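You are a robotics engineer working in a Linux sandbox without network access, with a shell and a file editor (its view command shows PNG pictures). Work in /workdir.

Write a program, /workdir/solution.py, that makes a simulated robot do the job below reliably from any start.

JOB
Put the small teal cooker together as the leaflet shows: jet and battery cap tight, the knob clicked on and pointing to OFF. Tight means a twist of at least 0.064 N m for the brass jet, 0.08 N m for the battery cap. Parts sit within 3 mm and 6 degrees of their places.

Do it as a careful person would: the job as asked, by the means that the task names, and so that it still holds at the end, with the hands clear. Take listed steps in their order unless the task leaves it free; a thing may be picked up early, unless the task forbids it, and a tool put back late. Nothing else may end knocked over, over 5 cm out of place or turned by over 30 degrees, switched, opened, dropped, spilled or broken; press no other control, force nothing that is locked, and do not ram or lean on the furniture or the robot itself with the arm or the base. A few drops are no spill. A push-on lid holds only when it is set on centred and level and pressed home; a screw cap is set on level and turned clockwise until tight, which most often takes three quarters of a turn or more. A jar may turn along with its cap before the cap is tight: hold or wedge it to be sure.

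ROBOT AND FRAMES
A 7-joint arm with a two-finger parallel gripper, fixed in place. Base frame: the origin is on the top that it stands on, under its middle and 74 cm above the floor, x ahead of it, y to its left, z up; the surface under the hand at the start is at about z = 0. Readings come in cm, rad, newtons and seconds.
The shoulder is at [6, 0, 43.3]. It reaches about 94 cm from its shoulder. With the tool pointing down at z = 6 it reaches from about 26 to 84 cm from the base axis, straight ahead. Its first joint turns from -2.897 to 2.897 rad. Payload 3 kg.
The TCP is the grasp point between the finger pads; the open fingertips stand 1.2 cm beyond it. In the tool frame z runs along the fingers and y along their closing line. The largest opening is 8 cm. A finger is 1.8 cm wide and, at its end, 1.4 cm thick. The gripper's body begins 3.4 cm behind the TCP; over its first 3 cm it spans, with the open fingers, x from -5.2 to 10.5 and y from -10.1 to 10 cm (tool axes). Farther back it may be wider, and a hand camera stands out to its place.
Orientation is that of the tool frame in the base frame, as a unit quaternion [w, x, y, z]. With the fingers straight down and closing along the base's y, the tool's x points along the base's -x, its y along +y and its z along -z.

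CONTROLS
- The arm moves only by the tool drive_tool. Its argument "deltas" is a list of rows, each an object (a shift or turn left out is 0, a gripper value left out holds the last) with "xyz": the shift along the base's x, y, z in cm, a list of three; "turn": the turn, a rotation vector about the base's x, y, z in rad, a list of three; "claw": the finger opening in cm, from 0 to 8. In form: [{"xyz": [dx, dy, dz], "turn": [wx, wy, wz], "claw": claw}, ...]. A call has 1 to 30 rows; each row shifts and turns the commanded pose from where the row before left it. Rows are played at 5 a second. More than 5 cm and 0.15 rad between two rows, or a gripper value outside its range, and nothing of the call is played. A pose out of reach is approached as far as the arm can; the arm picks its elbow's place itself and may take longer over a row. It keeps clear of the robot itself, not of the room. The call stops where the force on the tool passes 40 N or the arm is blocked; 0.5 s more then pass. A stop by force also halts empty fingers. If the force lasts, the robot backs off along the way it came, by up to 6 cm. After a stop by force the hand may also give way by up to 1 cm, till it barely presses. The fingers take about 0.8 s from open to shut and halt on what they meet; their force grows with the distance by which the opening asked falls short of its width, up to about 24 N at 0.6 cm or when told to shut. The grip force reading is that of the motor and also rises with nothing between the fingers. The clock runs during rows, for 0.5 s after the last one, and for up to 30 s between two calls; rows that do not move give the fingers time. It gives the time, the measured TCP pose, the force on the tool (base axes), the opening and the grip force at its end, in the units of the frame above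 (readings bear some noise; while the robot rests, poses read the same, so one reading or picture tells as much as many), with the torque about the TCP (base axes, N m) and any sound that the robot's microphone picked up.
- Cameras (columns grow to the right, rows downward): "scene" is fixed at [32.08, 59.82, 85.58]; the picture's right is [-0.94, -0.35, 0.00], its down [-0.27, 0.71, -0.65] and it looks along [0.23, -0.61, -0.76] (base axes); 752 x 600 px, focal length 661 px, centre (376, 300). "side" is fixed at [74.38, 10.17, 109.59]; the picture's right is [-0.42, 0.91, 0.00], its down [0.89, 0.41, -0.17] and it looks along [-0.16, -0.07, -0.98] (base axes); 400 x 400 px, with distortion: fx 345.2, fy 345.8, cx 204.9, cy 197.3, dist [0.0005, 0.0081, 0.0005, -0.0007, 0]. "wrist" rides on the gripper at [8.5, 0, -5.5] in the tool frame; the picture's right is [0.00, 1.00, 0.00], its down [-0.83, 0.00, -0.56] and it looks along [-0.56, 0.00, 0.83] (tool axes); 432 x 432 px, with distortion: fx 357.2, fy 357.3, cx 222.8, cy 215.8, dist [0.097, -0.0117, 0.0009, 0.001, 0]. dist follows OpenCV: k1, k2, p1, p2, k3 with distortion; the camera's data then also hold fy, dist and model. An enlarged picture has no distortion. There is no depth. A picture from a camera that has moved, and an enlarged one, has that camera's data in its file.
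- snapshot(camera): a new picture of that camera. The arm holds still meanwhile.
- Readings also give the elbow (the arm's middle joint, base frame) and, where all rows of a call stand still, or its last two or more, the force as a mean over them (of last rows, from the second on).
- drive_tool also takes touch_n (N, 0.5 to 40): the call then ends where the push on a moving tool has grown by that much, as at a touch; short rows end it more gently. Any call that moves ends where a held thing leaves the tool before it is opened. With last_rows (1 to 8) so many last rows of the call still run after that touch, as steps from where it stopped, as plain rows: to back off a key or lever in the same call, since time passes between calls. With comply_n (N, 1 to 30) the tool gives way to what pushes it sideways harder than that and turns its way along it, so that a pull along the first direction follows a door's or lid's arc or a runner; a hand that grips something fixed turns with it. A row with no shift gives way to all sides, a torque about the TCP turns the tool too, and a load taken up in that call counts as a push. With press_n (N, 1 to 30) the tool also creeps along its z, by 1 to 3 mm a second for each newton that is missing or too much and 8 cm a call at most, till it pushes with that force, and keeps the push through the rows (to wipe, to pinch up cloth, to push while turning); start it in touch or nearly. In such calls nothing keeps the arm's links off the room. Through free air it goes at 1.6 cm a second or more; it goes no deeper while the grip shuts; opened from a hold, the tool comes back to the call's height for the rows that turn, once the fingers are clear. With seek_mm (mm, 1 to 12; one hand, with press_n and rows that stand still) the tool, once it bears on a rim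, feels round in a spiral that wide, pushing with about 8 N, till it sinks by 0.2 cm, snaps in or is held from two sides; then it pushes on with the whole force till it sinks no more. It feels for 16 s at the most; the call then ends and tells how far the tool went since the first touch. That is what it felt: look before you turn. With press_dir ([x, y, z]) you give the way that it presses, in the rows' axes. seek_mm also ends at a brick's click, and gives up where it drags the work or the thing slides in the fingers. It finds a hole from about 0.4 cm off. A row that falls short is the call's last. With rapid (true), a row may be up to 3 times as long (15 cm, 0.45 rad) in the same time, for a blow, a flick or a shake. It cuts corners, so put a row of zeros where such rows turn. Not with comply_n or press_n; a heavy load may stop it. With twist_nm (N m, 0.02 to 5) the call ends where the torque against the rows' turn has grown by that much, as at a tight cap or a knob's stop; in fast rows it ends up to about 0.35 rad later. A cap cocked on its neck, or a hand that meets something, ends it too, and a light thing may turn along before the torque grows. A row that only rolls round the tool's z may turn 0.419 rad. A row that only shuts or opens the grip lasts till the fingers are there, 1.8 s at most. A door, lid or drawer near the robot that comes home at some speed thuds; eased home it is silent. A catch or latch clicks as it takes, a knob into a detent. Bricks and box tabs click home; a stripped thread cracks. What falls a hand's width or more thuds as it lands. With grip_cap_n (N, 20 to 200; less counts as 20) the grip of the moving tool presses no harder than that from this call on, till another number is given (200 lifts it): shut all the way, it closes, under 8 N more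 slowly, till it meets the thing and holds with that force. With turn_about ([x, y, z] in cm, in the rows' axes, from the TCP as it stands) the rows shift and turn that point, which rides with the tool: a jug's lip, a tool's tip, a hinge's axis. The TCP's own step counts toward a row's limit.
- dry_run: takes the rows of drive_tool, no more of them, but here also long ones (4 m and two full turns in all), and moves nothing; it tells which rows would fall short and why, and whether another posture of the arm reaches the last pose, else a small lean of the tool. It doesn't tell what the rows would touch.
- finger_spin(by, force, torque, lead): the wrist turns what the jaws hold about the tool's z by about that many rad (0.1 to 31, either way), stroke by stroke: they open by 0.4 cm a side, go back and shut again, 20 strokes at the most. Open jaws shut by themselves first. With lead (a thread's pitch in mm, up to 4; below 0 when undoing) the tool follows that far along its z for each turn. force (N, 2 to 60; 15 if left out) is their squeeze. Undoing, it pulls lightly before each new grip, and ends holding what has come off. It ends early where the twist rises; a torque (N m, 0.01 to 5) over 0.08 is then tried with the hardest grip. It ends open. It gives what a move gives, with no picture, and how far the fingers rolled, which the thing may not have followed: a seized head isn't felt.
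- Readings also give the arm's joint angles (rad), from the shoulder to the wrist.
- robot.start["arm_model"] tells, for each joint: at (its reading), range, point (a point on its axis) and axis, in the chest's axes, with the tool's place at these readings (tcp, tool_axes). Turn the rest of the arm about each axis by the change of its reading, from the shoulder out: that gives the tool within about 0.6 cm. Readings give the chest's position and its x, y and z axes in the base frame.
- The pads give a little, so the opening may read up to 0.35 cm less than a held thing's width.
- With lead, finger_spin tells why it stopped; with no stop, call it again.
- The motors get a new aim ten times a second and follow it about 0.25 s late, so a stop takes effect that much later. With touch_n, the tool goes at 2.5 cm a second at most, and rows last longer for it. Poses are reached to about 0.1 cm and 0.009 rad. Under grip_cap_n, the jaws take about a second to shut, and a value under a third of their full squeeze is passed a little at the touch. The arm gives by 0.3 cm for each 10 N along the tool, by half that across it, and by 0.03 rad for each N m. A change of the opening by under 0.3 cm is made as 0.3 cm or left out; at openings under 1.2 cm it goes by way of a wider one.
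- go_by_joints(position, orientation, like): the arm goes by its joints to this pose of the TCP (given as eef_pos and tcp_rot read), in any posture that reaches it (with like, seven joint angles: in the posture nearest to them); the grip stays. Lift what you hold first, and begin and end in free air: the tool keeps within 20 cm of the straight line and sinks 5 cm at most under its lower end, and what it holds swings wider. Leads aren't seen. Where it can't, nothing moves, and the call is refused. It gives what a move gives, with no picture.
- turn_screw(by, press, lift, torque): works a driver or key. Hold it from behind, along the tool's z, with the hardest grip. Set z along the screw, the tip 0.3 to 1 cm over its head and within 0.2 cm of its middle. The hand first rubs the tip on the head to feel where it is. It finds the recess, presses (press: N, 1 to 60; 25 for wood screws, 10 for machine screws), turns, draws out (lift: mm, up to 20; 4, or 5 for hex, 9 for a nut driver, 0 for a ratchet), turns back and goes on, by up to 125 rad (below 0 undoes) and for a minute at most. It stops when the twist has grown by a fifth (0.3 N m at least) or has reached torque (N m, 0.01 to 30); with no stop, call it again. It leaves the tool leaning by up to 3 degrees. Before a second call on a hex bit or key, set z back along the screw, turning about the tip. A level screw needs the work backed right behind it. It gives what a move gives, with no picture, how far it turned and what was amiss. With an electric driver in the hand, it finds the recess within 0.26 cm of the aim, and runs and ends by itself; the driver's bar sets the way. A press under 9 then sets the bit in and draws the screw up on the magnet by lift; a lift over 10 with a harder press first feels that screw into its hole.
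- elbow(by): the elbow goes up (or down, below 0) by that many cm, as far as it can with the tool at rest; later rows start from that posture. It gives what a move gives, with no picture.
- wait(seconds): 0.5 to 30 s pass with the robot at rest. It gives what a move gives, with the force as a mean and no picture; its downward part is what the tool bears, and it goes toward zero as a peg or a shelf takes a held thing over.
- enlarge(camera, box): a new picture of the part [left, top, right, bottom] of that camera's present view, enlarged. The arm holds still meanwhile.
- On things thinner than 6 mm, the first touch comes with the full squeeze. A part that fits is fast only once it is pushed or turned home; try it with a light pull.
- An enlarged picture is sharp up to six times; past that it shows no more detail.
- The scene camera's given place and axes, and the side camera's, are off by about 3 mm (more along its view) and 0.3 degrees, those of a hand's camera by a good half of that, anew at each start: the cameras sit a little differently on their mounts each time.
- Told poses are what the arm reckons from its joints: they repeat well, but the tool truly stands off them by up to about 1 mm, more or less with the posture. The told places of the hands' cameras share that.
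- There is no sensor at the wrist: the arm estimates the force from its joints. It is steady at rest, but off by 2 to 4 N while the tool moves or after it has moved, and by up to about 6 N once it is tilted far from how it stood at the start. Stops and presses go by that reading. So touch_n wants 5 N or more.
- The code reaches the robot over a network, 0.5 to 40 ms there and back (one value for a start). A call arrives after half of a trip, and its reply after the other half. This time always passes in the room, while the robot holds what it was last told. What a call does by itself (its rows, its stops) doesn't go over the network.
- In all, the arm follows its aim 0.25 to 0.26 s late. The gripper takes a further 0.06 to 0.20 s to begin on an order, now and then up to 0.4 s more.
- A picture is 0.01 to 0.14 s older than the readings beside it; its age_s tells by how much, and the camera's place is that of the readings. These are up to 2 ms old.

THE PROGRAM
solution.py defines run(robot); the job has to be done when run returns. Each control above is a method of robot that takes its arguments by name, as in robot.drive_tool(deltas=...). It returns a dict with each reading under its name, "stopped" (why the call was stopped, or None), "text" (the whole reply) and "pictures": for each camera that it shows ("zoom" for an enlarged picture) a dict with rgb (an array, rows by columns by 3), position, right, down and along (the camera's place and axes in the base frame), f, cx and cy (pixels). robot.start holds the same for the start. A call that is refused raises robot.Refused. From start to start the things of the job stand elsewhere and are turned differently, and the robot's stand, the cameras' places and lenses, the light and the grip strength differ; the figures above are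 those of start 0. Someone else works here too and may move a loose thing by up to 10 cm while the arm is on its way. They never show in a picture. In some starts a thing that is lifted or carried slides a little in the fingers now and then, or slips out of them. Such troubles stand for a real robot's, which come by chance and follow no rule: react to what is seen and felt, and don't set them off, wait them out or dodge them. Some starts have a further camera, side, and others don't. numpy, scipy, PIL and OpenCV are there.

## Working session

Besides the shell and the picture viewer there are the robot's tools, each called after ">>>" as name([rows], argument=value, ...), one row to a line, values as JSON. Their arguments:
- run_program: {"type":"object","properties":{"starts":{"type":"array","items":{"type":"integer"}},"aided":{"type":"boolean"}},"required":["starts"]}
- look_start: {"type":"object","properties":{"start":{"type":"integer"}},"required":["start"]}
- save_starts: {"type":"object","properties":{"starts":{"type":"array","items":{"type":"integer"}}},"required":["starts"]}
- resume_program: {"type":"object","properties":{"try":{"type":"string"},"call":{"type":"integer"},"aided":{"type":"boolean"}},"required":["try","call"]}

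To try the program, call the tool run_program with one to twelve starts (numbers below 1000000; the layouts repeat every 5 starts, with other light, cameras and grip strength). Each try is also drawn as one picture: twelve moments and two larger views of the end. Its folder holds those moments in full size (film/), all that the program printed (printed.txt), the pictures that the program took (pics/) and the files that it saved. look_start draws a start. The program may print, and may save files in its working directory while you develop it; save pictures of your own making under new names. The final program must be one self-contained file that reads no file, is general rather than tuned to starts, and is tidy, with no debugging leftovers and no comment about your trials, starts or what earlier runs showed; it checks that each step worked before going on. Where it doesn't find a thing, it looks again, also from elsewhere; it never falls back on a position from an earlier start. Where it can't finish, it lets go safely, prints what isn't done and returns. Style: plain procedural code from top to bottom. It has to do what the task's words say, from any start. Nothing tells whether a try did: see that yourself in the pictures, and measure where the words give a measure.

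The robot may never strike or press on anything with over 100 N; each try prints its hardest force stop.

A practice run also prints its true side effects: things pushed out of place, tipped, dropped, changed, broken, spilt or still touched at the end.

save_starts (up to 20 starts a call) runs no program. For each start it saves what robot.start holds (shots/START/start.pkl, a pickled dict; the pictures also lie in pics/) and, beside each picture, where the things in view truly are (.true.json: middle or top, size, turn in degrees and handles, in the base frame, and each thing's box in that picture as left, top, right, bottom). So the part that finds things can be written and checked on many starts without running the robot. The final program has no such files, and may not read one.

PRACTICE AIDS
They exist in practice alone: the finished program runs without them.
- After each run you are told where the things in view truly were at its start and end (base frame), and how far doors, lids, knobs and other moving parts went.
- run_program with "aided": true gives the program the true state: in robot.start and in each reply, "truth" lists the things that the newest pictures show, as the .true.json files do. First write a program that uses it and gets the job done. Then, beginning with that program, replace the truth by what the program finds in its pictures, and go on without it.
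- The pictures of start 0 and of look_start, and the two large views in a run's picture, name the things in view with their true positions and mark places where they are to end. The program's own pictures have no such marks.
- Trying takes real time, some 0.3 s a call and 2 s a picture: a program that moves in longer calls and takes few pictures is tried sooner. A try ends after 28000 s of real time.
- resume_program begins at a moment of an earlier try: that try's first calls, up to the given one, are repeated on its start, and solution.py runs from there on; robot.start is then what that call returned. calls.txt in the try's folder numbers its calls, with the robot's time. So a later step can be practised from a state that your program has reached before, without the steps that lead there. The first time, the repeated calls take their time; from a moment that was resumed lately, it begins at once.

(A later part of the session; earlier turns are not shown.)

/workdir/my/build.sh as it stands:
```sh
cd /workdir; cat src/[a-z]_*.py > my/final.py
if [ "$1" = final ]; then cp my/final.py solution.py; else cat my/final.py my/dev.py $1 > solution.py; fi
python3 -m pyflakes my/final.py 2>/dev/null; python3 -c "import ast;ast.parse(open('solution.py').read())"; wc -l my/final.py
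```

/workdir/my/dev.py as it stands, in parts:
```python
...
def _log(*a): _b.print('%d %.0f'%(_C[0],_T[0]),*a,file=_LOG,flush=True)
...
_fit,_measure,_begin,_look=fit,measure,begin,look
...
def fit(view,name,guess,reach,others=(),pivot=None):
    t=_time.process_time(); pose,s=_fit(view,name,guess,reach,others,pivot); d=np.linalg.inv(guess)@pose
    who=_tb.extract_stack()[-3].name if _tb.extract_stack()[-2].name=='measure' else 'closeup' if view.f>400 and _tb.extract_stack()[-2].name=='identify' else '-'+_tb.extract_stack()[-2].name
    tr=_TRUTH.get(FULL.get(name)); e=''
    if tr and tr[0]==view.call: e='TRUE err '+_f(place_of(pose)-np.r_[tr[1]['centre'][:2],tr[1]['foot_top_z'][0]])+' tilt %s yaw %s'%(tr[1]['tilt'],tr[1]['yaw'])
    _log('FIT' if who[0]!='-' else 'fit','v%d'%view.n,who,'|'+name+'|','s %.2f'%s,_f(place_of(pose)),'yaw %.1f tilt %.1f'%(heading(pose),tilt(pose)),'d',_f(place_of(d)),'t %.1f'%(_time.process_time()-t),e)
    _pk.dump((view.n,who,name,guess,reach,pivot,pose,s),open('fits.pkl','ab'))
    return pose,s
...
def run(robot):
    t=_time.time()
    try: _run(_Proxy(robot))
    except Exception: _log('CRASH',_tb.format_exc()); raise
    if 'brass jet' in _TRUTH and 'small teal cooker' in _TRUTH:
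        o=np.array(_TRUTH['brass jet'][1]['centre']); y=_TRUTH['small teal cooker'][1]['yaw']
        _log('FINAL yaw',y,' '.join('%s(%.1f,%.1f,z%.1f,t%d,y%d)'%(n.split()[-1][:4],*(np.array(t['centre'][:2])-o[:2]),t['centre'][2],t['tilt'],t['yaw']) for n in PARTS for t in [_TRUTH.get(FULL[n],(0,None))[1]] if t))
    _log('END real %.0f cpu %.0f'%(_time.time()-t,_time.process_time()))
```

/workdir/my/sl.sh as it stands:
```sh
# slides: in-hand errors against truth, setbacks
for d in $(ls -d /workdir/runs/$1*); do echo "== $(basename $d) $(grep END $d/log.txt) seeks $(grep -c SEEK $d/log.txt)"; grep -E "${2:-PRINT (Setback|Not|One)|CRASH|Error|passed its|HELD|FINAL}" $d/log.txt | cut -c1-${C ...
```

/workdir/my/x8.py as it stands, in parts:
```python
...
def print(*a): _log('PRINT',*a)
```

>>> run_program(starts=[0,1,2,3,4,5], aided=true)

```text
start 0: the program crashed; ended at 74 s after 68 calls; force stops 0; side effects: none; picture: runs/031_start0/film.png
truly, at the start (base frame, cm): small teal cooker middle [49.9, -8.3, 4.2], turned 136.0 degrees; mixing tube middle [39.9, 11.6, 3.1], turned 138.0 degrees; copper air collar middle [33.7, 16.9, 1.7], turned 138.0 degrees; spill dish middle [27.7, 5.4, 1.8], turned 138.0 degrees; burner cup middle [26.2, 22.3, 2.1], turned 138.0 degrees; brass flame ring middle [42.1, 19.8, 1.9], turned 138.0 degrees; black burner disc middle [35.0, 25.9, 1.7], turned 138.0 degrees; black pot rest middle [65.6, -31.6, 4.3], turned 135.0 degrees; spark battery middle [15.4, 11.0, 3.5], turned 138.0 degrees; chrome dial ring middle [83.0, -25.7, 1.5], turned 135.0 degrees; brass jet middle [71.0, -13.7, 1.9], turned 135.0 degrees; battery cap middle [20.0, 16.0, 2.4], turned 138.0 degrees; pointer knob middle [76.9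, -19.6, 2.3], turned 135.0 degrees; cooker leaflet middle [29.3, -29.4, 13.3], turned 132.0 degrees
truly, at the end (base frame, cm): small teal cooker middle [49.9, -8.3, 4.2], turned 136.0 degrees; mixing tube middle [39.9, 11.6, 3.1], turned 138.0 degrees; copper air collar middle [33.7, 16.9, 1.7], turned 138.0 degrees; spill dish middle [27.7, 5.4, 1.8], turned 138.0 degrees; burner cup middle [25.7, 19.2, 2.1], turned 128.0 degrees; brass flame ring middle [39.2, 19.3, 1.9], turned 138.0 degrees; black burner disc middle [35.0, 25.9, 1.7], turned 138.0 degrees; black pot rest middle [65.6, -31.6, 4.3], turned 135.0 degrees; spark battery middle [15.4, 11.0, 3.5], turned 138.0 degrees; chrome dial ring middle [83.0, -25.7, 1.5], turned 135.0 degrees; brass jet middle [71.0, -13.7, 1.9], turned 135.0 degrees; battery cap middle [20.0, 16.0, 2.4], turned 138.0 degrees; pointer knob middle [76.9, -19.6, 2.3], turned 135.0 degrees; cooker parts board middle [30.0, 14.0, 1.1], turned 138.0 degrees
Traceback (most recent call last):
  File "solution.py", line 1503, in run
    try: _run(_Proxy(robot))
         ~~~~^^^^^^^^^^^^^^^
  File "solution.py", line 1534, in _run
    if persist(job,fetch,name,tries=3):
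       ~~~~~~~^^^^^^^^^^^^^^^^^^^^^^^^
  File "solution.py", line 1412, in persist
    step(job, *arguments)
    ~~~~^^^^^^^^^^^^^^^^^
  File "solution.py", line 1489, in g
    _g=job.grip; r=f(job,*a,**k)
                   ~^^^^^^^^^^^^
  File "solution.py", line 1233, in fetch
    locate(job, name)
    ~~~~~~^^^^^^^^^^^
  File "solution.py", line 1208, in locate
    find_parts(job, [name])
    ~~~~~~~~~~^^^^^^^^^^^^^
  File "solution.py", line 1027, in find_parts
    examine(job, view, name)
    ~~~~~~~^^^^^^^^^^^^^^^^^
  File "solution.py", line 1514, in examine
    _ex(job,view,name); _log('EXAM',name,(_f(middle_of(name,job.things[name]),1)+' tilt %.0f'%tilt(job.things[name])) if name in job.things else 'none','true',_truth(job,name))
    ~~~^^^^^^^^^^^^^^^
  File "solution.py", line 1489, in g
    _g=job.grip; r=f(job,*a,**k)
                   ~^^^^^^^^^^^^
  File "solution.py", line 1000, in examine
    fits = [fit_any_way(job, [look(job, point, 1.1 * extent(name) + 1.5)], name, point) for point in points]
            ~~~~~~~~~~~^^^^^^^^^^^^^^^^^^^^^^^^^^^^^^^^^^^^^^^^^^^^^^^^^^^^^^^^^^^^^^^^
  File "solution.py", line 986, in fit_any_way
    guess = fit(bare, name, guess, [size, size, 0, 7, 7, 180 if shape.period else 7], (), frame)[0]
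            ~~~^^^^^^^^^^^^^^^^^^^^^^^^^^^^^^^^^^^^^^^^^^^^^^^^^^^^^^^^^^^^^^^^^^^^^^^^^^^^^^^^^
  File "solution.py", line 1480, in fit
    if tr and tr[0]==view.call: e='TRUE err '+_f(place_of(pose)-np.r_[tr[1]['centre'][:2],tr[1]['foot_top_z'][0]])+' tilt %s yaw %s'%(tr[1]['tilt'],tr[1]['yaw'])
                     ^^^^^^^^^
AttributeError: 'types.SimpleNamespace' object has no attribute 'call'

start 1: the program crashed; ended at 59 s after 58 calls; force stops 0; side effects: none; picture: runs/031_start1/film.png
truly, at the start (base frame, cm): small teal cooker middle [28.3, -40.1, 4.2], turned 87.0 degrees; mixing tube middle [33.9, -20.9, 3.1], turned 90.0 degrees; copper air collar middle [33.7, -12.7, 1.7], turned 90.0 degrees; spill dish middle [21.1, -16.0, 1.8], turned 90.0 degrees; burner cup middle [32.6, -3.6, 2.1], turned 90.0 degrees; brass flame ring middle [41.5, -17.0, 1.9], turned 90.0 degrees; black burner disc middle [41.3, -7.6, 1.7], turned 90.0 degrees; black pot rest middle [23.2, -68.2, 4.3], turned 90.0 degrees; spark battery middle [17.0, -3.2, 3.5], turned 90.0 degrees; chrome dial ring middle [39.8, -76.3, 1.5], turned 90.0 degrees; brass jet middle [39.6, -59.3, 1.9], turned 90.0 degrees; battery cap middle [23.8, -3.1, 2.4], turned 90.0 degrees; pointer knob middle [39.7, -67.6, 2.3], turned 90.0 degrees; cooker parts board middle [29.1, -11.9, 1.1], turned 90.0 degrees
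truly, at the end (base frame, cm): small teal cooker middle [28.3, -40.1, 4.2], turned 87.0 degrees; mixing tube middle [33.9, -20.9, 3.1], turned 90.0 degrees; copper air collar middle [33.7, -12.7, 1.7], turned 90.0 degrees; spill dish middle [21.1, -16.0, 1.8], turned 90.0 degrees; burner cup middle [32.6, -3.6, 2.1], turned 90.0 degrees; brass flame ring middle [41.5, -17.0, 1.9], turned 90.0 degrees; black burner disc middle [28.1, -8.2, 1.7], turned 81.0 degrees; black pot rest middle [23.2, -68.2, 4.3], turned 90.0 degrees; spark battery middle [17.0, -3.2, 3.5], turned 90.0 degrees; chrome dial ring middle [39.8, -76.3, 1.5], turned 90.0 degrees; brass jet middle [39.6, -59.3, 1.9], turned 90.0 degrees; battery cap middle [23.8, -3.1, 2.4], turned 90.0 degrees; pointer knob middle [39.7, -67.6, 2.3], turned 90.0 degrees; cooker parts board middle [29.1, -11.9, 1.1], turned 90.0 degrees
Traceback (most recent call last):
  File "solution.py", line 1503, in run
    try: _run(_Proxy(robot))
         ~~~~^^^^^^^^^^^^^^^
  File "solution.py", line 1534, in _run
    if persist(job,fetch,name,tries=3):
       ~~~~~~~^^^^^^^^^^^^^^^^^^^^^^^^
  File "solution.py", line 1412, in persist
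    step(job, *arguments)
    ~~~~^^^^^^^^^^^^^^^^^
  File "solution.py", line 1489, in g
    _g=job.grip; r=f(job,*a,**k)
                   ~^^^^^^^^^^^^
  File "solution.py", line 1233, in fetch
    locate(job, name)
    ~~~~~~^^^^^^^^^^^
  File "solution.py", line 1208, in locate
    find_parts(job, [name])
    ~~~~~~~~~~^^^^^^^^^^^^^
  File "solution.py", line 1027, in find_parts
    examine(job, view, name)
    ~~~~~~~^^^^^^^^^^^^^^^^^
  File "solution.py", line 1514, in examine
    _ex(job,view,name); _log('EXAM',name,(_f(middle_of(name,job.things[name]),1)+' tilt %.0f'%tilt(job.things[name])) if name in job.things else 'none','true',_truth(job,name))
    ~~~^^^^^^^^^^^^^^^
  File "solution.py", line 1489, in g
    _g=job.grip; r=f(job,*a,**k)
                   ~^^^^^^^^^^^^
  File "solution.py", line 1000, in examine
    fits = [fit_any_way(job, [look(job, point, 1.1 * extent(name) + 1.5)], name, point) for point in points]
            ~~~~~~~~~~~^^^^^^^^^^^^^^^^^^^^^^^^^^^^^^^^^^^^^^^^^^^^^^^^^^^^^^^^^^^^^^^^
  File "solution.py", line 986, in fit_any_way
    guess = fit(bare, name, guess, [size, size, 0, 7, 7, 180 if shape.period else 7], (), frame)[0]
            ~~~^^^^^^^^^^^^^^^^^^^^^^^^^^^^^^^^^^^^^^^^^^^^^^^^^^^^^^^^^^^^^^^^^^^^^^^^^^^^^^^^^
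  File "solution.py", line 1480, in fit
    if tr and tr[0]==view.call: e='TRUE err '+_f(place_of(pose)-np.r_[tr[1]['centre'][:2],tr[1]['foot_top_z'][0]])+' tilt %s yaw %s'%(tr[1]['tilt'],tr[1]['yaw'])
                     ^^^^^^^^^
AttributeError: 'types.SimpleNamespace' object has no attribute 'call'

start 2: the program crashed; ended at 65 s after 59 calls; force stops 0; side effects: none; picture: runs/031_start2/film.png
truly, at the start (base frame, cm): small teal cooker middle [49.1, -7.9, 4.2], turned 136.0 degrees; mixing tube middle [39.8, 11.4, 3.1], turned 139.0 degrees; copper air collar middle [33.5, 16.7, 1.7], turned 139.0 degrees; spill dish middle [27.6, 5.1, 1.8], turned 139.0 degrees; burner cup middle [26.0, 21.9, 2.1], turned 139.0 degrees; brass flame ring middle [41.9, 19.6, 1.9], turned 139.0 degrees; black burner disc middle [34.7, 25.7, 1.7], turned 139.0 degrees; black pot rest middle [65.9, -30.9, 4.3], turned 136.0 degrees; spark battery middle [15.4, 10.5, 3.5], turned 139.0 degrees; chrome dial ring middle [83.3, -24.8, 1.5], turned 136.0 degrees; brass jet middle [71.2, -12.9, 1.9], turned 136.0 degrees; battery cap middle [19.8, 15.6, 2.4], turned 139.0 degrees; pointer knob middle [77.1, -18.7, 2.3], turned 136.0 degrees; cooker parts board middle [29.9, 13.7, 1.1], turned 139.0 degrees
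truly, at the end (base frame, cm): small teal cooker middle [49.1, -7.9, 4.2], turned 136.0 degrees; mixing tube middle [39.8, 11.4, 3.1], turned 139.0 degrees; copper air collar middle [33.5, 16.7, 1.7], turned 139.0 degrees; spill dish middle [27.6, 5.1, 1.8], turned 139.0 degrees; burner cup middle [26.0, 21.9, 2.1], turned 139.0 degrees; brass flame ring middle [41.9, 19.6, 1.9], turned 139.0 degrees; black burner disc middle [34.7, 25.7, 1.7], turned 139.0 degrees; black pot rest middle [65.9, -30.9, 4.3], turned 136.0 degrees; spark battery middle [32.6, 13.2, 3.5], turned 150.0 degrees; chrome dial ring middle [83.3, -24.8, 1.5], turned 136.0 degrees; brass jet middle [71.2, -12.9, 1.9], turned 136.0 degrees; battery cap middle [19.8, 15.6, 2.4], turned 139.0 degrees; pointer knob middle [77.1, -18.7, 2.3], turned 136.0 degrees; cooker parts board middle [29.9, 13.7, 1.1], turned 139.0 degrees
Traceback (most recent call last):
  File "solution.py", line 1503, in run
    try: _run(_Proxy(robot))
         ~~~~^^^^^^^^^^^^^^^
  File "solution.py", line 1534, in _run
    if persist(job,fetch,name,tries=3):
       ~~~~~~~^^^^^^^^^^^^^^^^^^^^^^^^
  File "solution.py", line 1412, in persist
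    step(job, *arguments)
    ~~~~^^^^^^^^^^^^^^^^^
  File "solution.py", line 1489, in g
    _g=job.grip; r=f(job,*a,**k)
                   ~^^^^^^^^^^^^
  File "solution.py", line 1233, in fetch
    locate(job, name)
    ~~~~~~^^^^^^^^^^^
  File "solution.py", line 1208, in locate
    find_parts(job, [name])
    ~~~~~~~~~~^^^^^^^^^^^^^
  File "solution.py", line 1027, in find_parts
    examine(job, view, name)
    ~~~~~~~^^^^^^^^^^^^^^^^^
  File "solution.py", line 1514, in examine
    _ex(job,view,name); _log('EXAM',name,(_f(middle_of(name,job.things[name]),1)+' tilt %.0f'%tilt(job.things[name])) if name in job.things else 'none','true',_truth(job,name))
    ~~~^^^^^^^^^^^^^^^
  File "solution.py", line 1489, in g
    _g=job.grip; r=f(job,*a,**k)
                   ~^^^^^^^^^^^^
  File "solution.py", line 1000, in examine
    fits = [fit_any_way(job, [look(job, point, 1.1 * extent(name) + 1.5)], name, point) for point in points]
            ~~~~~~~~~~~^^^^^^^^^^^^^^^^^^^^^^^^^^^^^^^^^^^^^^^^^^^^^^^^^^^^^^^^^^^^^^^^
  File "solution.py", line 986, in fit_any_way
    guess = fit(bare, name, guess, [size, size, 0, 7, 7, 180 if shape.period else 7], (), frame)[0]
            ~~~^^^^^^^^^^^^^^^^^^^^^^^^^^^^^^^^^^^^^^^^^^^^^^^^^^^^^^^^^^^^^^^^^^^^^^^^^^^^^^^^^
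  File "solution.py", line 1480, in fit
    if tr and tr[0]==view.call: e='TRUE err '+_f(place_of(pose)-np.r_[tr[1]['centre'][:2],tr[1]['foot_top_z'][0]])+' tilt %s yaw %s'%(tr[1]['tilt'],tr[1]['yaw'])
                     ^^^^^^^^^
AttributeError: 'types.SimpleNamespace' object has no attribute 'call'

start 3: the program crashed; ended at 95 s after 73 calls; force stops 0; side effects: none; picture: runs/031_start3/film.png
truly, at the start (base frame, cm): small teal cooker middle [49.8, -6.2, 4.2], turned 140.0 degrees; mixing tube middle [39.6, 11.2, 3.1], turned 134.0 degrees; copper air collar middle [33.7, 17.0, 1.7], turned 134.0 degrees; spill dish middle [26.9, 5.9, 1.8], turned 134.0 degrees; burner cup middle [26.7, 22.8, 2.1], turned 134.0 degrees; brass flame ring middle [42.4, 19.2, 1.9], turned 134.0 degrees; black burner disc middle [35.8, 25.8, 1.7], turned 134.0 degrees; black pot rest middle [66.0, -31.4, 4.3], turned 134.0 degrees; spark battery middle [15.1, 12.4, 3.5], turned 134.0 degrees; chrome dial ring middle [83.6, -25.8, 1.5], turned 134.0 degrees; brass jet middle [71.8, -13.6, 1.9], turned 134.0 degrees; battery cap middle [20.0, 17.1, 2.4], turned 134.0 degrees; pointer knob middle [77.6, -19.6, 2.3], turned 134.0 degrees; cooker leaflet middle [26.3, -29.8, 13.3], turned 130.0 degrees
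truly, at the end (base frame, cm): small teal cooker middle [49.8, -6.2, 4.2], turned 140.0 degrees; mixing tube middle [39.6, 11.2, 3.1], turned 134.0 degrees; copper air collar middle [33.7, 17.0, 1.7], turned 134.0 degrees; spill dish middle [26.9, 5.9, 1.8], turned 134.0 degrees; burner cup middle [26.7, 22.8, 2.1], turned 134.0 degrees; brass flame ring middle [42.4, 19.2, 1.9], turned 134.0 degrees; black burner disc middle [35.8, 25.8, 1.7], turned 134.0 degrees; black pot rest middle [66.0, -31.4, 4.3], turned 134.0 degrees; spark battery middle [15.1, 12.4, 3.5], turned 134.0 degrees; chrome dial ring middle [83.6, -25.8, 1.5], turned 134.0 degrees; brass jet middle [71.8, -13.6, 1.9], turned 134.0 degrees; battery cap middle [20.0, 17.2, 2.4], turned 143.0 degrees; pointer knob middle [76.9, -16.1, 3.1], turned -6.0 degrees; cooker parts board middle [70.0, -27.6, 0.5], turned 134.0 degrees
Traceback (most recent call last):
  File "solution.py", line 1503, in run
    try: _run(_Proxy(robot))
         ~~~~^^^^^^^^^^^^^^^
  File "solution.py", line 1534, in _run
    if persist(job,fetch,name,tries=3):
       ~~~~~~~^^^^^^^^^^^^^^^^^^^^^^^^
  File "solution.py", line 1412, in persist
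    step(job, *arguments)
    ~~~~^^^^^^^^^^^^^^^^^
  File "solution.py", line 1489, in g
    _g=job.grip; r=f(job,*a,**k)
                   ~^^^^^^^^^^^^
  File "solution.py", line 1233, in fetch
    locate(job, name)
    ~~~~~~^^^^^^^^^^^
  File "solution.py", line 1208, in locate
    find_parts(job, [name])
    ~~~~~~~~~~^^^^^^^^^^^^^
  File "solution.py", line 1027, in find_parts
    examine(job, view, name)
    ~~~~~~~^^^^^^^^^^^^^^^^^
  File "solution.py", line 1514, in examine
    _ex(job,view,name); _log('EXAM',name,(_f(middle_of(name,job.things[name]),1)+' tilt %.0f'%tilt(job.things[name])) if name in job.things else 'none','true',_truth(job,name))
    ~~~^^^^^^^^^^^^^^^
  File "solution.py", line 1489, in g
    _g=job.grip; r=f(job,*a,**k)
                   ~^^^^^^^^^^^^
  File "solution.py", line 1000, in examine
    fits = [fit_any_way(job, [look(job, point, 1.1 * extent(name) + 1.5)], name, point) for point in points]
            ~~~~~~~~~~~^^^^^^^^^^^^^^^^^^^^^^^^^^^^^^^^^^^^^^^^^^^^^^^^^^^^^^^^^^^^^^^^
  File "solution.py", line 986, in fit_any_way
    guess = fit(bare, name, guess, [size, size, 0, 7, 7, 180 if shape.period else 7], (), frame)[0]
            ~~~^^^^^^^^^^^^^^^^^^^^^^^^^^^^^^^^^^^^^^^^^^^^^^^^^^^^^^^^^^^^^^^^^^^^^^^^^^^^^^^^^
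  File "solution.py", line 1480, in fit
    if tr and tr[0]==view.call: e='TRUE err '+_f(place_of(pose)-np.r_[tr[1]['centre'][:2],tr[1]['foot_top_z'][0]])+' tilt %s yaw %s'%(tr[1]['tilt'],tr[1]['yaw'])
                     ^^^^^^^^^
AttributeError: 'types.SimpleNamespace' object has no attribute 'call'

start 4: the program crashed; ended at 68 s after 56 calls; force stops 0; side effects: none; picture: runs/031_start4/film.png
truly, at the start (base frame, cm): small teal cooker middle [28.6, -39.1, 4.2], turned 89.0 degrees; mixing tube middle [35.5, -19.5, 3.1], turned 91.0 degrees; copper air collar middle [35.1, -11.3, 1.7], turned 91.0 degrees; spill dish middle [22.6, -14.7, 1.8], turned 91.0 degrees; burner cup middle [34.0, -2.2, 2.1], turned 91.0 degrees; brass flame ring middle [43.0, -15.5, 1.9], turned 91.0 degrees; black burner disc middle [42.6, -6.1, 1.7], turned 91.0 degrees; black pot rest middle [23.5, -67.2, 4.3], turned 90.0 degrees; spark battery middle [18.4, -1.9, 3.5], turned 91.0 degrees; chrome dial ring middle [40.0, -75.3, 1.5], turned 90.0 degrees; brass jet middle [39.9, -58.3, 1.9], turned 90.0 degrees; battery cap middle [25.2, -1.8, 2.4], turned 91.0 degrees; pointer knob middle [39.9, -66.6, 2.3], turned 90.0 degrees; cooker parts board middle [30.5, -10.5, 1.1], turned 91.0 degrees
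truly, at the end (base frame, cm): small teal cooker middle [28.6, -39.1, 4.2], turned 89.0 degrees; mixing tube middle [32.0, -7.9, 3.0], turned 50.0 degrees; copper air collar middle [35.1, -11.3, 1.7], turned 91.0 degrees; spill dish middle [22.6, -14.7, 1.8], turned 91.0 degrees; burner cup middle [34.0, -2.2, 2.1], turned 91.0 degrees; brass flame ring middle [43.0, -15.5, 1.9], turned 91.0 degrees; black burner disc middle [42.6, -6.1, 1.7], turned 91.0 degrees; black pot rest middle [23.5, -67.2, 4.3], turned 90.0 degrees; spark battery middle [18.4, -1.9, 3.5], turned 91.0 degrees; chrome dial ring middle [40.0, -75.3, 1.5], turned 90.0 degrees; brass jet middle [39.9, -58.3, 1.9], turned 90.0 degrees; battery cap middle [25.2, -1.8, 2.4], turned 91.0 degrees; pointer knob middle [39.9, -66.6, 2.3], turned 90.0 degrees; cooker parts board middle [30.5, -10.5, 1.1], turned 91.0 degrees
Traceback (most recent call last):
  File "solution.py", line 1503, in run
    try: _run(_Proxy(robot))
         ~~~~^^^^^^^^^^^^^^^
  File "solution.py", line 1534, in _run
    if persist(job,fetch,name,tries=3):
       ~~~~~~~^^^^^^^^^^^^^^^^^^^^^^^^
  File "solution.py", line 1412, in persist
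    step(job, *arguments)
    ~~~~^^^^^^^^^^^^^^^^^
  File "solution.py", line 1489, in g
    _g=job.grip; r=f(job,*a,**k)
                   ~^^^^^^^^^^^^
  File "solution.py", line 1233, in fetch
    locate(job, name)
    ~~~~~~^^^^^^^^^^^
  File "solution.py", line 1208, in locate
    find_parts(job, [name])
    ~~~~~~~~~~^^^^^^^^^^^^^
  File "solution.py", line 1027, in find_parts
    examine(job, view, name)
    ~~~~~~~^^^^^^^^^^^^^^^^^
  File "solution.py", line 1514, in examine
    _ex(job,view,name); _log('EXAM',name,(_f(middle_of(name,job.things[name]),1)+' tilt %.0f'%tilt(job.things[name])) if name in job.things else 'none','true',_truth(job,name))
    ~~~^^^^^^^^^^^^^^^
  File "solution.py", line 1489, in g
    _g=job.grip; r=f(job,*a,**k)
                   ~^^^^^^^^^^^^
  File "solution.py", line 1000, in examine
    fits = [fit_any_way(job, [look(job, point, 1.1 * extent(name) + 1.5)], name, point) for point in points]
            ~~~~~~~~~~~^^^^^^^^^^^^^^^^^^^^^^^^^^^^^^^^^^^^^^^^^^^^^^^^^^^^^^^^^^^^^^^^
  File "solution.py", line 986, in fit_any_way
    guess = fit(bare, name, guess, [size, size, 0, 7, 7, 180 if shape.period else 7], (), frame)[0]
            ~~~^^^^^^^^^^^^^^^^^^^^^^^^^^^^^^^^^^^^^^^^^^^^^^^^^^^^^^^^^^^^^^^^^^^^^^^^^^^^^^^^^
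  File "solution.py", line 1480, in fit
    if tr and tr[0]==view.call: e='TRUE err '+_f(place_of(pose)-np.r_[tr[1]['centre'][:2],tr[1]['foot_top_z'][0]])+' tilt %s yaw %s'%(tr[1]['tilt'],tr[1]['yaw'])
                     ^^^^^^^^^
AttributeError: 'types.SimpleNamespace' object has no attribute 'call'

start 5: the program crashed; ended at 63 s after 55 calls; force stops 0; side effects: none; picture: runs/031_start5/film.png
truly, at the start (base frame, cm): small teal cooker middle [49.9, -8.3, 4.2], turned 136.0 degrees; mixing tube middle [39.9, 11.6, 3.1], turned 138.0 degrees; copper air collar middle [33.7, 16.9, 1.7], turned 138.0 degrees; spill dish middle [27.7, 5.4, 1.8], turned 138.0 degrees; burner cup middle [26.2, 22.3, 2.1], turned 138.0 degrees; brass flame ring middle [42.1, 19.8, 1.9], turned 138.0 degrees; black burner disc middle [35.0, 25.9, 1.7], turned 138.0 degrees; black pot rest middle [65.6, -31.6, 4.3], turned 135.0 degrees; spark battery middle [15.4, 11.0, 3.5], turned 138.0 degrees; chrome dial ring middle [83.0, -25.7, 1.5], turned 135.0 degrees; brass jet middle [71.0, -13.7, 1.9], turned 135.0 degrees; battery cap middle [20.0, 16.0, 2.4], turned 138.0 degrees; pointer knob middle [76.9, -19.6, 2.3], turned 135.0 degrees; cooker leaflet middle [29.3, -29.4, 13.3], turned 132.0 degrees; cooker parts board middle [30.0, 14.0, 1.1], turned 138.0 degrees
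truly, at the end (base frame, cm): small teal cooker middle [49.9, -8.3, 4.2], turned 136.0 degrees; mixing tube middle [39.9, 11.6, 3.1], turned 138.0 degrees; copper air collar middle [33.7, 16.9, 1.7], turned 138.0 degrees; spill dish middle [27.7, 5.4, 1.8], turned 138.0 degrees; burner cup middle [25.6, 15.5, 2.1], turned 136.0 degrees; brass flame ring middle [42.1, 19.8, 1.9], turned 138.0 degrees; black burner disc middle [35.0, 25.9, 1.7], turned 138.0 degrees; black pot rest middle [65.6, -31.6, 4.3], turned 135.0 degrees; spark battery middle [15.4, 11.0, 3.5], turned 138.0 degrees; chrome dial ring middle [83.0, -25.7, 1.5], turned 135.0 degrees; brass jet middle [71.0, -13.7, 1.9], turned 135.0 degrees; battery cap middle [20.0, 16.0, 2.4], turned 138.0 degrees; pointer knob middle [76.9, -19.6, 2.3], turned 135.0 degrees; cooker parts board middle [30.0, 14.0, 1.1], turned 138.0 degrees
Traceback (most recent call last):
  File "solution.py", line 1503, in run
    try: _run(_Proxy(robot))
         ~~~~^^^^^^^^^^^^^^^
  File "solution.py", line 1534, in _run
    if persist(job,fetch,name,tries=3):
       ~~~~~~~^^^^^^^^^^^^^^^^^^^^^^^^
  File "solution.py", line 1412, in persist
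    step(job, *arguments)
    ~~~~^^^^^^^^^^^^^^^^^
  File "solution.py", line 1489, in g
    _g=job.grip; r=f(job,*a,**k)
                   ~^^^^^^^^^^^^
  File "solution.py", line 1233, in fetch
    locate(job, name)
    ~~~~~~^^^^^^^^^^^
  File "solution.py", line 1208, in locate
    find_parts(job, [name])
    ~~~~~~~~~~^^^^^^^^^^^^^
  File "solution.py", line 1027, in find_parts
    examine(job, view, name)
    ~~~~~~~^^^^^^^^^^^^^^^^^
  File "solution.py", line 1514, in examine
    _ex(job,view,name); _log('EXAM',name,(_f(middle_of(name,job.things[name]),1)+' tilt %.0f'%tilt(job.things[name])) if name in job.things else 'none','true',_truth(job,name))
    ~~~^^^^^^^^^^^^^^^
  File "solution.py", line 1489, in g
    _g=job.grip; r=f(job,*a,**k)
                   ~^^^^^^^^^^^^
  File "solution.py", line 1000, in examine
    fits = [fit_any_way(job, [look(job, point, 1.1 * extent(name) + 1.5)], name, point) for point in points]
            ~~~~~~~~~~~^^^^^^^^^^^^^^^^^^^^^^^^^^^^^^^^^^^^^^^^^^^^^^^^^^^^^^^^^^^^^^^^
  File "solution.py", line 986, in fit_any_way
    guess = fit(bare, name, guess, [size, size, 0, 7, 7, 180 if shape.period else 7], (), frame)[0]
            ~~~^^^^^^^^^^^^^^^^^^^^^^^^^^^^^^^^^^^^^^^^^^^^^^^^^^^^^^^^^^^^^^^^^^^^^^^^^^^^^^^^^
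  File "solution.py", line 1480, in fit
    if tr and tr[0]==view.call: e='TRUE err '+_f(place_of(pose)-np.r_[tr[1]['centre'][:2],tr[1]['foot_top_z'][0]])+' tilt %s yaw %s'%(tr[1]['tilt'],tr[1]['yaw'])
                     ^^^^^^^^^
AttributeError: 'types.SimpleNamespace' object has no attribute 'call'
```

```bash
cd /workdir && python3 - <<'E'
s=open('my/dev.py').read()
s=s.replace("    t=_time.process_time(); pose,s=_fit(","    if not hasattr(view,'n'): return _fit(view,name,guess,reach,others,pivot)\n    t=_time.process_time(); pose,s=_fit(")
s=s.replace("_log('CRASH',_tb.format_exc()); raise","_log('CRASH',_tb.format_exc()); _b.print('CRASH')")
open('my/dev.py','w').write(s)
E
sh my/build.sh my/x8.py
```

```text
1448 my/final.py
```

>>> run_program(starts=[3,4], aided=true)

```text
start 3: the program ran to its end; ended at 446 s after 254 calls; force stops 0; side effects: none; picture: runs/032_start3/film.png
truly, at the start (base frame, cm): small teal cooker middle [49.8, -6.2, 4.2], turned 140.0 degrees; mixing tube middle [39.6, 11.2, 3.1], turned 134.0 degrees; copper air collar middle [33.7, 17.0, 1.7], turned 134.0 degrees; spill dish middle [26.9, 5.9, 1.8], turned 134.0 degrees; burner cup middle [26.7, 22.8, 2.1], turned 134.0 degrees; brass flame ring middle [42.4, 19.2, 1.9], turned 134.0 degrees; black burner disc middle [35.8, 25.8, 1.7], turned 134.0 degrees; black pot rest middle [66.0, -31.4, 4.3], turned 134.0 degrees; spark battery middle [15.1, 12.4, 3.5], turned 134.0 degrees; chrome dial ring middle [83.6, -25.8, 1.5], turned 134.0 degrees; brass jet middle [71.8, -13.6, 1.9], turned 134.0 degrees; battery cap middle [20.0, 17.1, 2.4], turned 134.0 degrees; pointer knob middle [77.6, -19.6, 2.3], turned 134.0 degrees; cooker leaflet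 middle [26.3, -29.8, 13.3], turned 130.0 degrees
truly, at the end (base frame, cm): small teal cooker middle [49.8, -6.2, 4.2], turned 140.0 degrees; mixing tube middle [38.8, 11.6, 3.1], turned 104.0 degrees; copper air collar middle [32.9, 16.8, 1.7], turned 133.0 degrees; spill dish middle [26.3, 6.4, 1.8], turned 133.0 degrees; burner cup middle [25.3, 23.5, 2.1], turned 133.0 degrees; brass flame ring middle [41.8, 19.7, 1.9], turned 108.0 degrees; black burner disc middle [35.2, 26.4, 1.7], turned -132.0 degrees; black pot rest middle [66.0, -31.4, 4.3], turned 134.0 degrees; spark battery middle [34.6, 21.1, 3.5], turned 166.0 degrees; chrome dial ring middle [83.6, -25.8, 1.5], turned 134.0 degrees; brass jet middle [71.8, -13.6, 1.9], turned 134.0 degrees; battery cap middle [19.6, 17.7, 2.4], turned -137.0 degrees; pointer knob middle [77.6, -19.6, 2.3], turned 134.0 degrees; cooker parts board middle [29.3, 14.8, 1.1], turned 133.0 degrees

start 4: the program ran to its end; ended at 378 s after 220 calls; force stops 0; side effects: none; picture: runs/032_start4/film.png
truly, at the start (base frame, cm): small teal cooker middle [28.6, -39.1, 4.2], turned 89.0 degrees; mixing tube middle [35.5, -19.5, 3.1], turned 91.0 degrees; copper air collar middle [35.1, -11.3, 1.7], turned 91.0 degrees; spill dish middle [22.6, -14.7, 1.8], turned 91.0 degrees; burner cup middle [34.0, -2.2, 2.1], turned 91.0 degrees; brass flame ring middle [43.0, -15.5, 1.9], turned 91.0 degrees; black burner disc middle [42.6, -6.1, 1.7], turned 91.0 degrees; black pot rest middle [23.5, -67.2, 4.3], turned 90.0 degrees; spark battery middle [18.4, -1.9, 3.5], turned 91.0 degrees; chrome dial ring middle [40.0, -75.3, 1.5], turned 90.0 degrees; brass jet middle [39.9, -58.3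, 1.9], turned 90.0 degrees; battery cap middle [25.2, -1.8, 2.4], turned 91.0 degrees; pointer knob middle [39.9, -66.6, 2.3], turned 90.0 degrees; cooker parts board middle [30.5, -10.5, 1.1], turned 91.0 degrees
truly, at the end (base frame, cm): small teal cooker middle [28.6, -39.1, 4.2], turned 89.0 degrees; mixing tube middle [31.7, -62.9, 3.1], turned -170.0 degrees; copper air collar middle [23.5, -67.4, 1.7], turned -123.0 degrees; spill dish middle [19.3, -13.7, 1.8], turned 91.0 degrees; burner cup middle [30.2, -1.3, 2.1], turned 92.0 degrees; brass flame ring middle [40.2, -14.3, 1.9], turned 93.0 degrees; black burner disc middle [37.3, -4.2, 1.7], turned 70.0 degrees; black pot rest middle [25.1, -2.7, 5.2], turned -44.0 degrees; spark battery middle [15.0, -1.1, 3.5], turned 95.0 degrees; chrome dial ring middle [31.7, -71.4, 1.5], turned -179.0 degrees; brass jet middle [39.9, -58.3, 1.9], turned 90.0 degrees; battery cap middle [18.2, -1.5, 2.4], turned 119.0 degrees; pointer knob middle [39.9, -66.6, 2.3], turned 90.0 degrees; cooker parts board middle [27.5, -9.5, 1.1], turned 92.0 degrees
```

```bash
cd /workdir && C=170 sh my/sl.sh 032 "DROP|EXAM|GOT|FAIL|PRINT|CRASH|Error|> (put_down|make_room)|GRIP"
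```

```text
== 032_start3 254 446 END real 822 cpu 164 seeks 0
40 43 GRIP burner disc yaw -140 lean 15
50 55 DROP burner disc at tilt 60
63 74 EXAM burner disc [31.5 21.0 1.6] tilt 3 true [31.5, 20.9, 1.7] tilt 0 age 0
66 87 GRIP burner disc yaw 142 lean 28
73 94 GOT burner disc lean 28 est tilt 0 [31.5 20.9 6.1] true [31.5, 20.9, 6.3] tilt 0 age 0
73 94 > put_down
82 107 GRIP flame ring yaw -110 lean 15
92 120 DROP flame ring at tilt 60
103 139 EXAM flame ring [36.6 17.5 2.6] tilt 22 true [36.5, 17.5, 2.7] tilt 23 age 0
106 162 GRIP flame ring yaw -113 lean 22
113 170 GOT flame ring lean -0 est tilt 22 [36.7 17.5 7.2] true [36.6, 17.5, 7.2] tilt 23 age 0
113 170 > put_down
123 184 GRIP mixing tube yaw -87 lean 28
134 199 DROP mixing tube at tilt 17
145 219 EXAM mixing tube [35.7 12.5 3.2] tilt 0 true [35.7, 12.5, 3.1] tilt 0 age 0
148 243 GRIP mixing tube yaw -104 lean 28
155 250 GOT mixing tube lean 28 est tilt 0 [35.9 12.5 7.6] true [35.8, 12.5, 7.5] tilt 0 age 0
155 250 > put_down
164 264 GRIP battery cap yaw -160 lean 28
175 277 DROP battery cap at tilt 37
187 295 EXAM battery cap [28.8 18.1 2.6] tilt 5 true [28.8, 18.0, 2.4] tilt 0 age 0
190 308 GRIP battery cap yaw 135 lean 28
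197 315 GOT battery cap lean 29 est tilt 1 [28.8 18.0 6.7] true [28.8, 18.0, 6.5] tilt 2 age 0
197 315 > put_down
206 328 GRIP battery yaw -170 lean 52
219 348 DROP battery at tilt 97
233 399 EXAM battery [27.3 16.6 1.5] tilt 89 true [27.2, 16.5, 1.7] tilt 90 age 0
237 421 GRIP battery yaw 42 lean 26
246 429 GOT battery lean 65 est tilt 91 [26.7 16.3 6.2] true [26.8, 16.4, 6.2] tilt 90 age 0
246 429 > put_down
== 032_start4 220 378 END real 689 cpu 119 seeks 0
42 42 GRIP air collar yaw -140 lean 28
52 60 DROP air collar at tilt 73
67 106 EXAM air collar [30.1 -69.0 1.7] tilt 0 true [30.1, -69.0, 1.7] tilt 180 age 0
68 121 > make_room air collar
71 125 GRIP pot rest yaw 88 lean 0
77 132 > put_down
89 158 GRIP air collar yaw 105 lean 0
96 166 GOT air collar lean -0 est tilt 0 [30.1 -68.9 6.2] true [30.2, -69.0, 6.2] tilt 180 age 0
96 166 > put_down
105 182 GRIP dial ring yaw -90 lean 28
113 192 FAIL dial ring a move was stopped: stopped in row 15: the arm was blocked; the commanded pose is now the measured one [32.9, -70.8, 8.1] tilt 44 age 0
113 192 > put_down
125 215 GRIP mixing tube yaw 111 lean 15
135 232 DROP mixing tube at tilt 30
146 254 EXAM mixing tube [42.4 -72.4 3.1] tilt 0 true [42.4, -72.5, 3.1] tilt 0 age 0
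150 282 GRIP mixing tube yaw -87 lean 15
157 289 GOT mixing tube lean 15 est tilt 0 [42.5 -72.5 7.6] true [42.5, -72.5, 7.5] tilt 0 age 0
157 289 > put_down
166 306 GRIP burner cup yaw 180 lean 28
178 316 FAIL burner cup the burner cup is not where it was seen [33.2, -2.3, 2.1] tilt 0 age 0
182 321 GRIP burner disc yaw 170 lean 28
192 334 DROP burner disc at tilt 17
207 351 EXAM burner disc [36.2 -5.4 2.0] tilt 19 true [36.3, -5.4, 2.2] tilt 17 age 0
210 368 GRIP burner disc yaw 178 lean 27
217 375 GOT burner disc lean 8 est tilt 19 [36.1 -5.5 6.7] true [36.2, -5.4, 6.9] tilt 17 age 0
217 375 > put_down
219 377 FAIL burner disc the burner disc slipped out of the fingers [37.3, -4.2, 1.7] tilt 0 age 0
```

```bash
cd /workdir && awk '$1>=77 && $1<=86 || $1>=166 && $1<=181' runs/032_start4/log.txt | grep -v " fit " | cut -c1-175; echo; awk '$1>=246' runs/032_start3/log.txt | cut -c1-150;  grep STOP runs/032_start3/log.txt | cut -c1-170
```

```text
77 132 . drive_tool 4  [24.15 -62.53 11.76] F [1.7 2.2 -2.3] op 0.59 J [-1.12 0.80 -0.17 1.76 0.21 0.61 0.19]  
77 132 > put_down
79 139 . drive_tool 30  [35.46 -20.11 19.04] F [0.0 0.3 -4.2] op 0.59 J [-1.27 0.14 0.60 2.64 0.15 0.72 -2.41]  
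80 141 . drive_tool 8  [37.10 -13.94 11.47] F [1.7 -0.4 -1.4] op 0.59 J [-1.12 0.41 0.54 2.63 -0.04 0.53 -2.63]  
81 143 . drive_tool 7 touch [37.07 -13.94 9.03] F [1.2 0.0 -2.3] op 0.59 J [-1.07 0.50 0.48 2.60 -0.10 0.48 -2.60]  
82 145 . drive_tool 6 touch [37.13 -13.96 8.56] F [1.7 0.3 -1.1] op 0.59 J [-1.06 0.51 0.47 2.59 -0.11 0.48 -2.60]  STOP stopped in row 6: the force on the tool changed by as 
83 146 . drive_tool 2  [37.14 -13.96 8.56] F [1.1 0.6 0.9] op 1.78 J [-1.06 0.51 0.47 2.59 -0.11 0.48 -2.60]  
84 148 . drive_tool 4  [37.09 -13.94 14.51] F [-0.4 1.5 -1.3] op 1.78 J [-1.18 0.30 0.62 2.65 0.04 0.61 -2.67]  
84 148 > pick_up air collar
85 149 . drive_tool 2  [37.10 -13.94 14.50] F [0.1 1.4 -1.2] op 5.37 J [-1.18 0.30 0.62 2.65 0.04 0.61 -2.67]  
85 149 > hover_over air collar
86 151 . go_by_joints 0  [37.06 -13.95 14.50] F [-0.3 0.6 1.0] op 5.37 J [-0.49 0.25 0.01 2.64 0.36 0.65 -2.90]  
166 306 . drive_tool 20  [36.74 -2.20 7.96] F [1.3 1.1 -1.1] op 6.96 J [0.27 0.48 -0.26 2.60 0.22 0.58 -0.20]  
166 306 GRIP burner cup yaw 180 lean 28
167 306 FIT v53 reach_for |burner cup| s 0.74 [33.94 -2.20 0.99] yaw -0.0 tilt 0.0 d [-0.02 0.04 0.00] t 0.1 TRUE err [-0.06 -0.00 -0.01] tilt 0 yaw 91.0
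168 308 . drive_tool 5 touch [36.11 -2.26 6.84] F [-0.2 1.1 0.3] op 6.96 J [0.25 0.51 -0.24 2.60 0.23 0.55 -0.21]  STOP stopped in row 5: the force on the tool changed by as m
169 308 FIT v54 reach_for |burner cup| s 0.69 [33.92 -2.21 0.99] yaw -0.0 tilt 0.0 d [-0.02 -0.00 0.00] t 0.3 TRUE err [-0.08 -0.01 -0.01] tilt 0 yaw 91.0
170 310 . drive_tool 3 touch [36.02 -2.21 6.71] F [-0.2 2.1 0.7] op 6.99 J [0.25 0.52 -0.24 2.60 0.24 0.55 -0.21]  STOP stopped in row 2: the force on the tool changed by as m
171 310 FIT v55 reach_for |burner cup| s 0.69 [33.93 -2.19 0.99] yaw -0.0 tilt 0.0 d [0.01 0.01 0.00] t 0.2 TRUE err [-0.07 0.01 -0.01] tilt 0 yaw 91.0
172 311 . drive_tool 2 touch [35.54 -2.22 6.00] F [1.6 2.3 3.6] op 6.96 J [0.24 0.54 -0.22 2.60 0.25 0.52 -0.24]  
173 312 . drive_tool 9 touch [34.98 -2.28 4.98] F [0.5 -0.3 6.2] op 6.99 J [0.23 0.57 -0.21 2.61 0.26 0.48 -0.24]  STOP stopped in row 6: the force on the tool changed by as m
174 312 FIT v56 reach_for |burner cup| s 0.25 [33.54 -2.17 0.99] yaw -0.0 tilt 0.0 d [-0.38 0.03 0.00] t 0.1 TRUE err [0.14 0.23 -0.01] tilt 0 yaw 91.0
175 314 . drive_tool 7 touch [35.01 -2.26 4.87] F [0.8 1.4 5.2] op 6.99 J [0.24 0.57 -0.21 2.61 0.25 0.48 -0.23]  STOP stopped in row 3: the force on the tool changed by as mu
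176 314 FIT v57 reach_for |burner cup| s 0.75 [33.30 -2.38 0.99] yaw -0.0 tilt 0.0 d [-0.24 -0.21 0.00] t 0.2 TRUE err [-0.00 0.02 -0.01] tilt 0 yaw 91.0
177 315 . drive_tool 7 touch [34.95 -2.35 4.85] F [2.2 -0.4 5.3] op 6.99 J [0.22 0.57 -0.20 2.61 0.26 0.48 -0.24]  STOP stopped in row 3: the force on the tool changed by as m
178 316 . drive_tool 3  [34.82 -2.20 6.89] F [0.1 2.0 0.8] op 6.99 J [0.24 0.50 -0.23 2.64 0.24 0.52 -0.23]  
178 316 FAIL burner cup the burner cup is not where it was seen [33.2, -2.3, 2.1] tilt 0 age 0
179 317 . drive_tool 3  [34.80 -2.20 7.01] F [0.0 1.4 0.2] op 6.99 J [0.24 0.49 -0.23 2.64 0.24 0.52 -0.23]  
179 317 > fetch burner disc
179 317 > pick_up burner disc
180 319 . drive_tool 2  [34.80 -2.20 7.01] F [-0.2 1.6 0.0] op 6.77 J [0.24 0.49 -0.23 2.64 0.24 0.52 -0.23]  
180 319 > hover_over burner disc

246 429 FIT v80 measure_grip |battery| s 0.45 [24.90 14.85 6.30] yaw -55.3 tilt 90.5 d [-0.27 -0.03 0.34] t 0.2 TRUE err [-1.90 -1.55 1.10] tilt 90 ya
246 429 HELD battery err [-2.06 -1.69 1.06] true tilt 90 est tilt 90.5 change [-0.23 -0.03 0.13]
246 429 GOT battery lean 65 est tilt 91 [26.7 16.3 6.2] true [26.8, 16.4, 6.2] tilt 90 age 0
246 429 > put_down
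247 432 . go_by_joints 0  [27.46 16.96 7.11] F [3.2 -3.4 -0.4] op 1.31 J [0.66 0.45 0.00 2.72 0.12 0.42 -3.32]  
249 439 . drive_tool 30  [35.08 21.36 10.05] F [0.7 -3.1 2.6] op 1.31 J [1.13 0.89 -0.53 1.96 0.40 1.55 -0.39]  
250 440 . drive_tool 3  [35.37 21.51 7.59] F [4.3 -3.5 1.4] op 1.31 J [1.14 0.98 -0.53 1.89 0.44 1.57 -0.29]  
251 441 . drive_tool 6 touch [35.34 21.56 5.17] F [3.1 -3.2 2.7] op 1.31 J [1.11 1.04 -0.50 1.85 0.46 1.54 -0.28]  
252 443 . drive_tool 6 touch [35.33 21.51 4.53] F [2.0 -5.2 1.9] op 1.31 J [1.10 1.05 -0.49 1.84 0.46 1.54 -0.28]  
253 444 . drive_tool 2  [35.34 21.53 4.52] F [1.7 -4.8 0.5] op 2.6 J [1.11 1.05 -0.49 1.85 0.46 1.53 -0.28]  
254 446 . drive_tool 4  [35.30 21.48 9.00] F [2.1 -4.0 0.8] op 2.6 J [1.15 0.94 -0.55 1.92 0.43 1.57 -0.28]  
254 446 FINAL yaw 140.0 jet(0.0,0.0,z1.9,t0,y134) tube(-33.0,25.2,z3.1,t0,y104) coll(-38.9,30.4,z1.7,t0,y133) dish(-45.5,20.0,z1.8,t0,y133) cup(-46.5,
254 446 END real 822 cpu 164
159 256 . drive_tool 5 touch [39.56 11.19 4.63] F [-1.3 -0.3 1.9] op 3.36 J [0.49 0.59 -0.11 2.51 -1.61 0.41 -0.09]  STOP stopped in row 5: the force on the tool changed 
201 322 . drive_tool 5 touch [20.21 17.33 3.68] F [4.1 -3.2 0.8] op 2.83 J [0.82 0.58 0.05 2.75 0.44 0.34 -0.11]  STOP stopped in row 5: the force on the tool changed by 
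```

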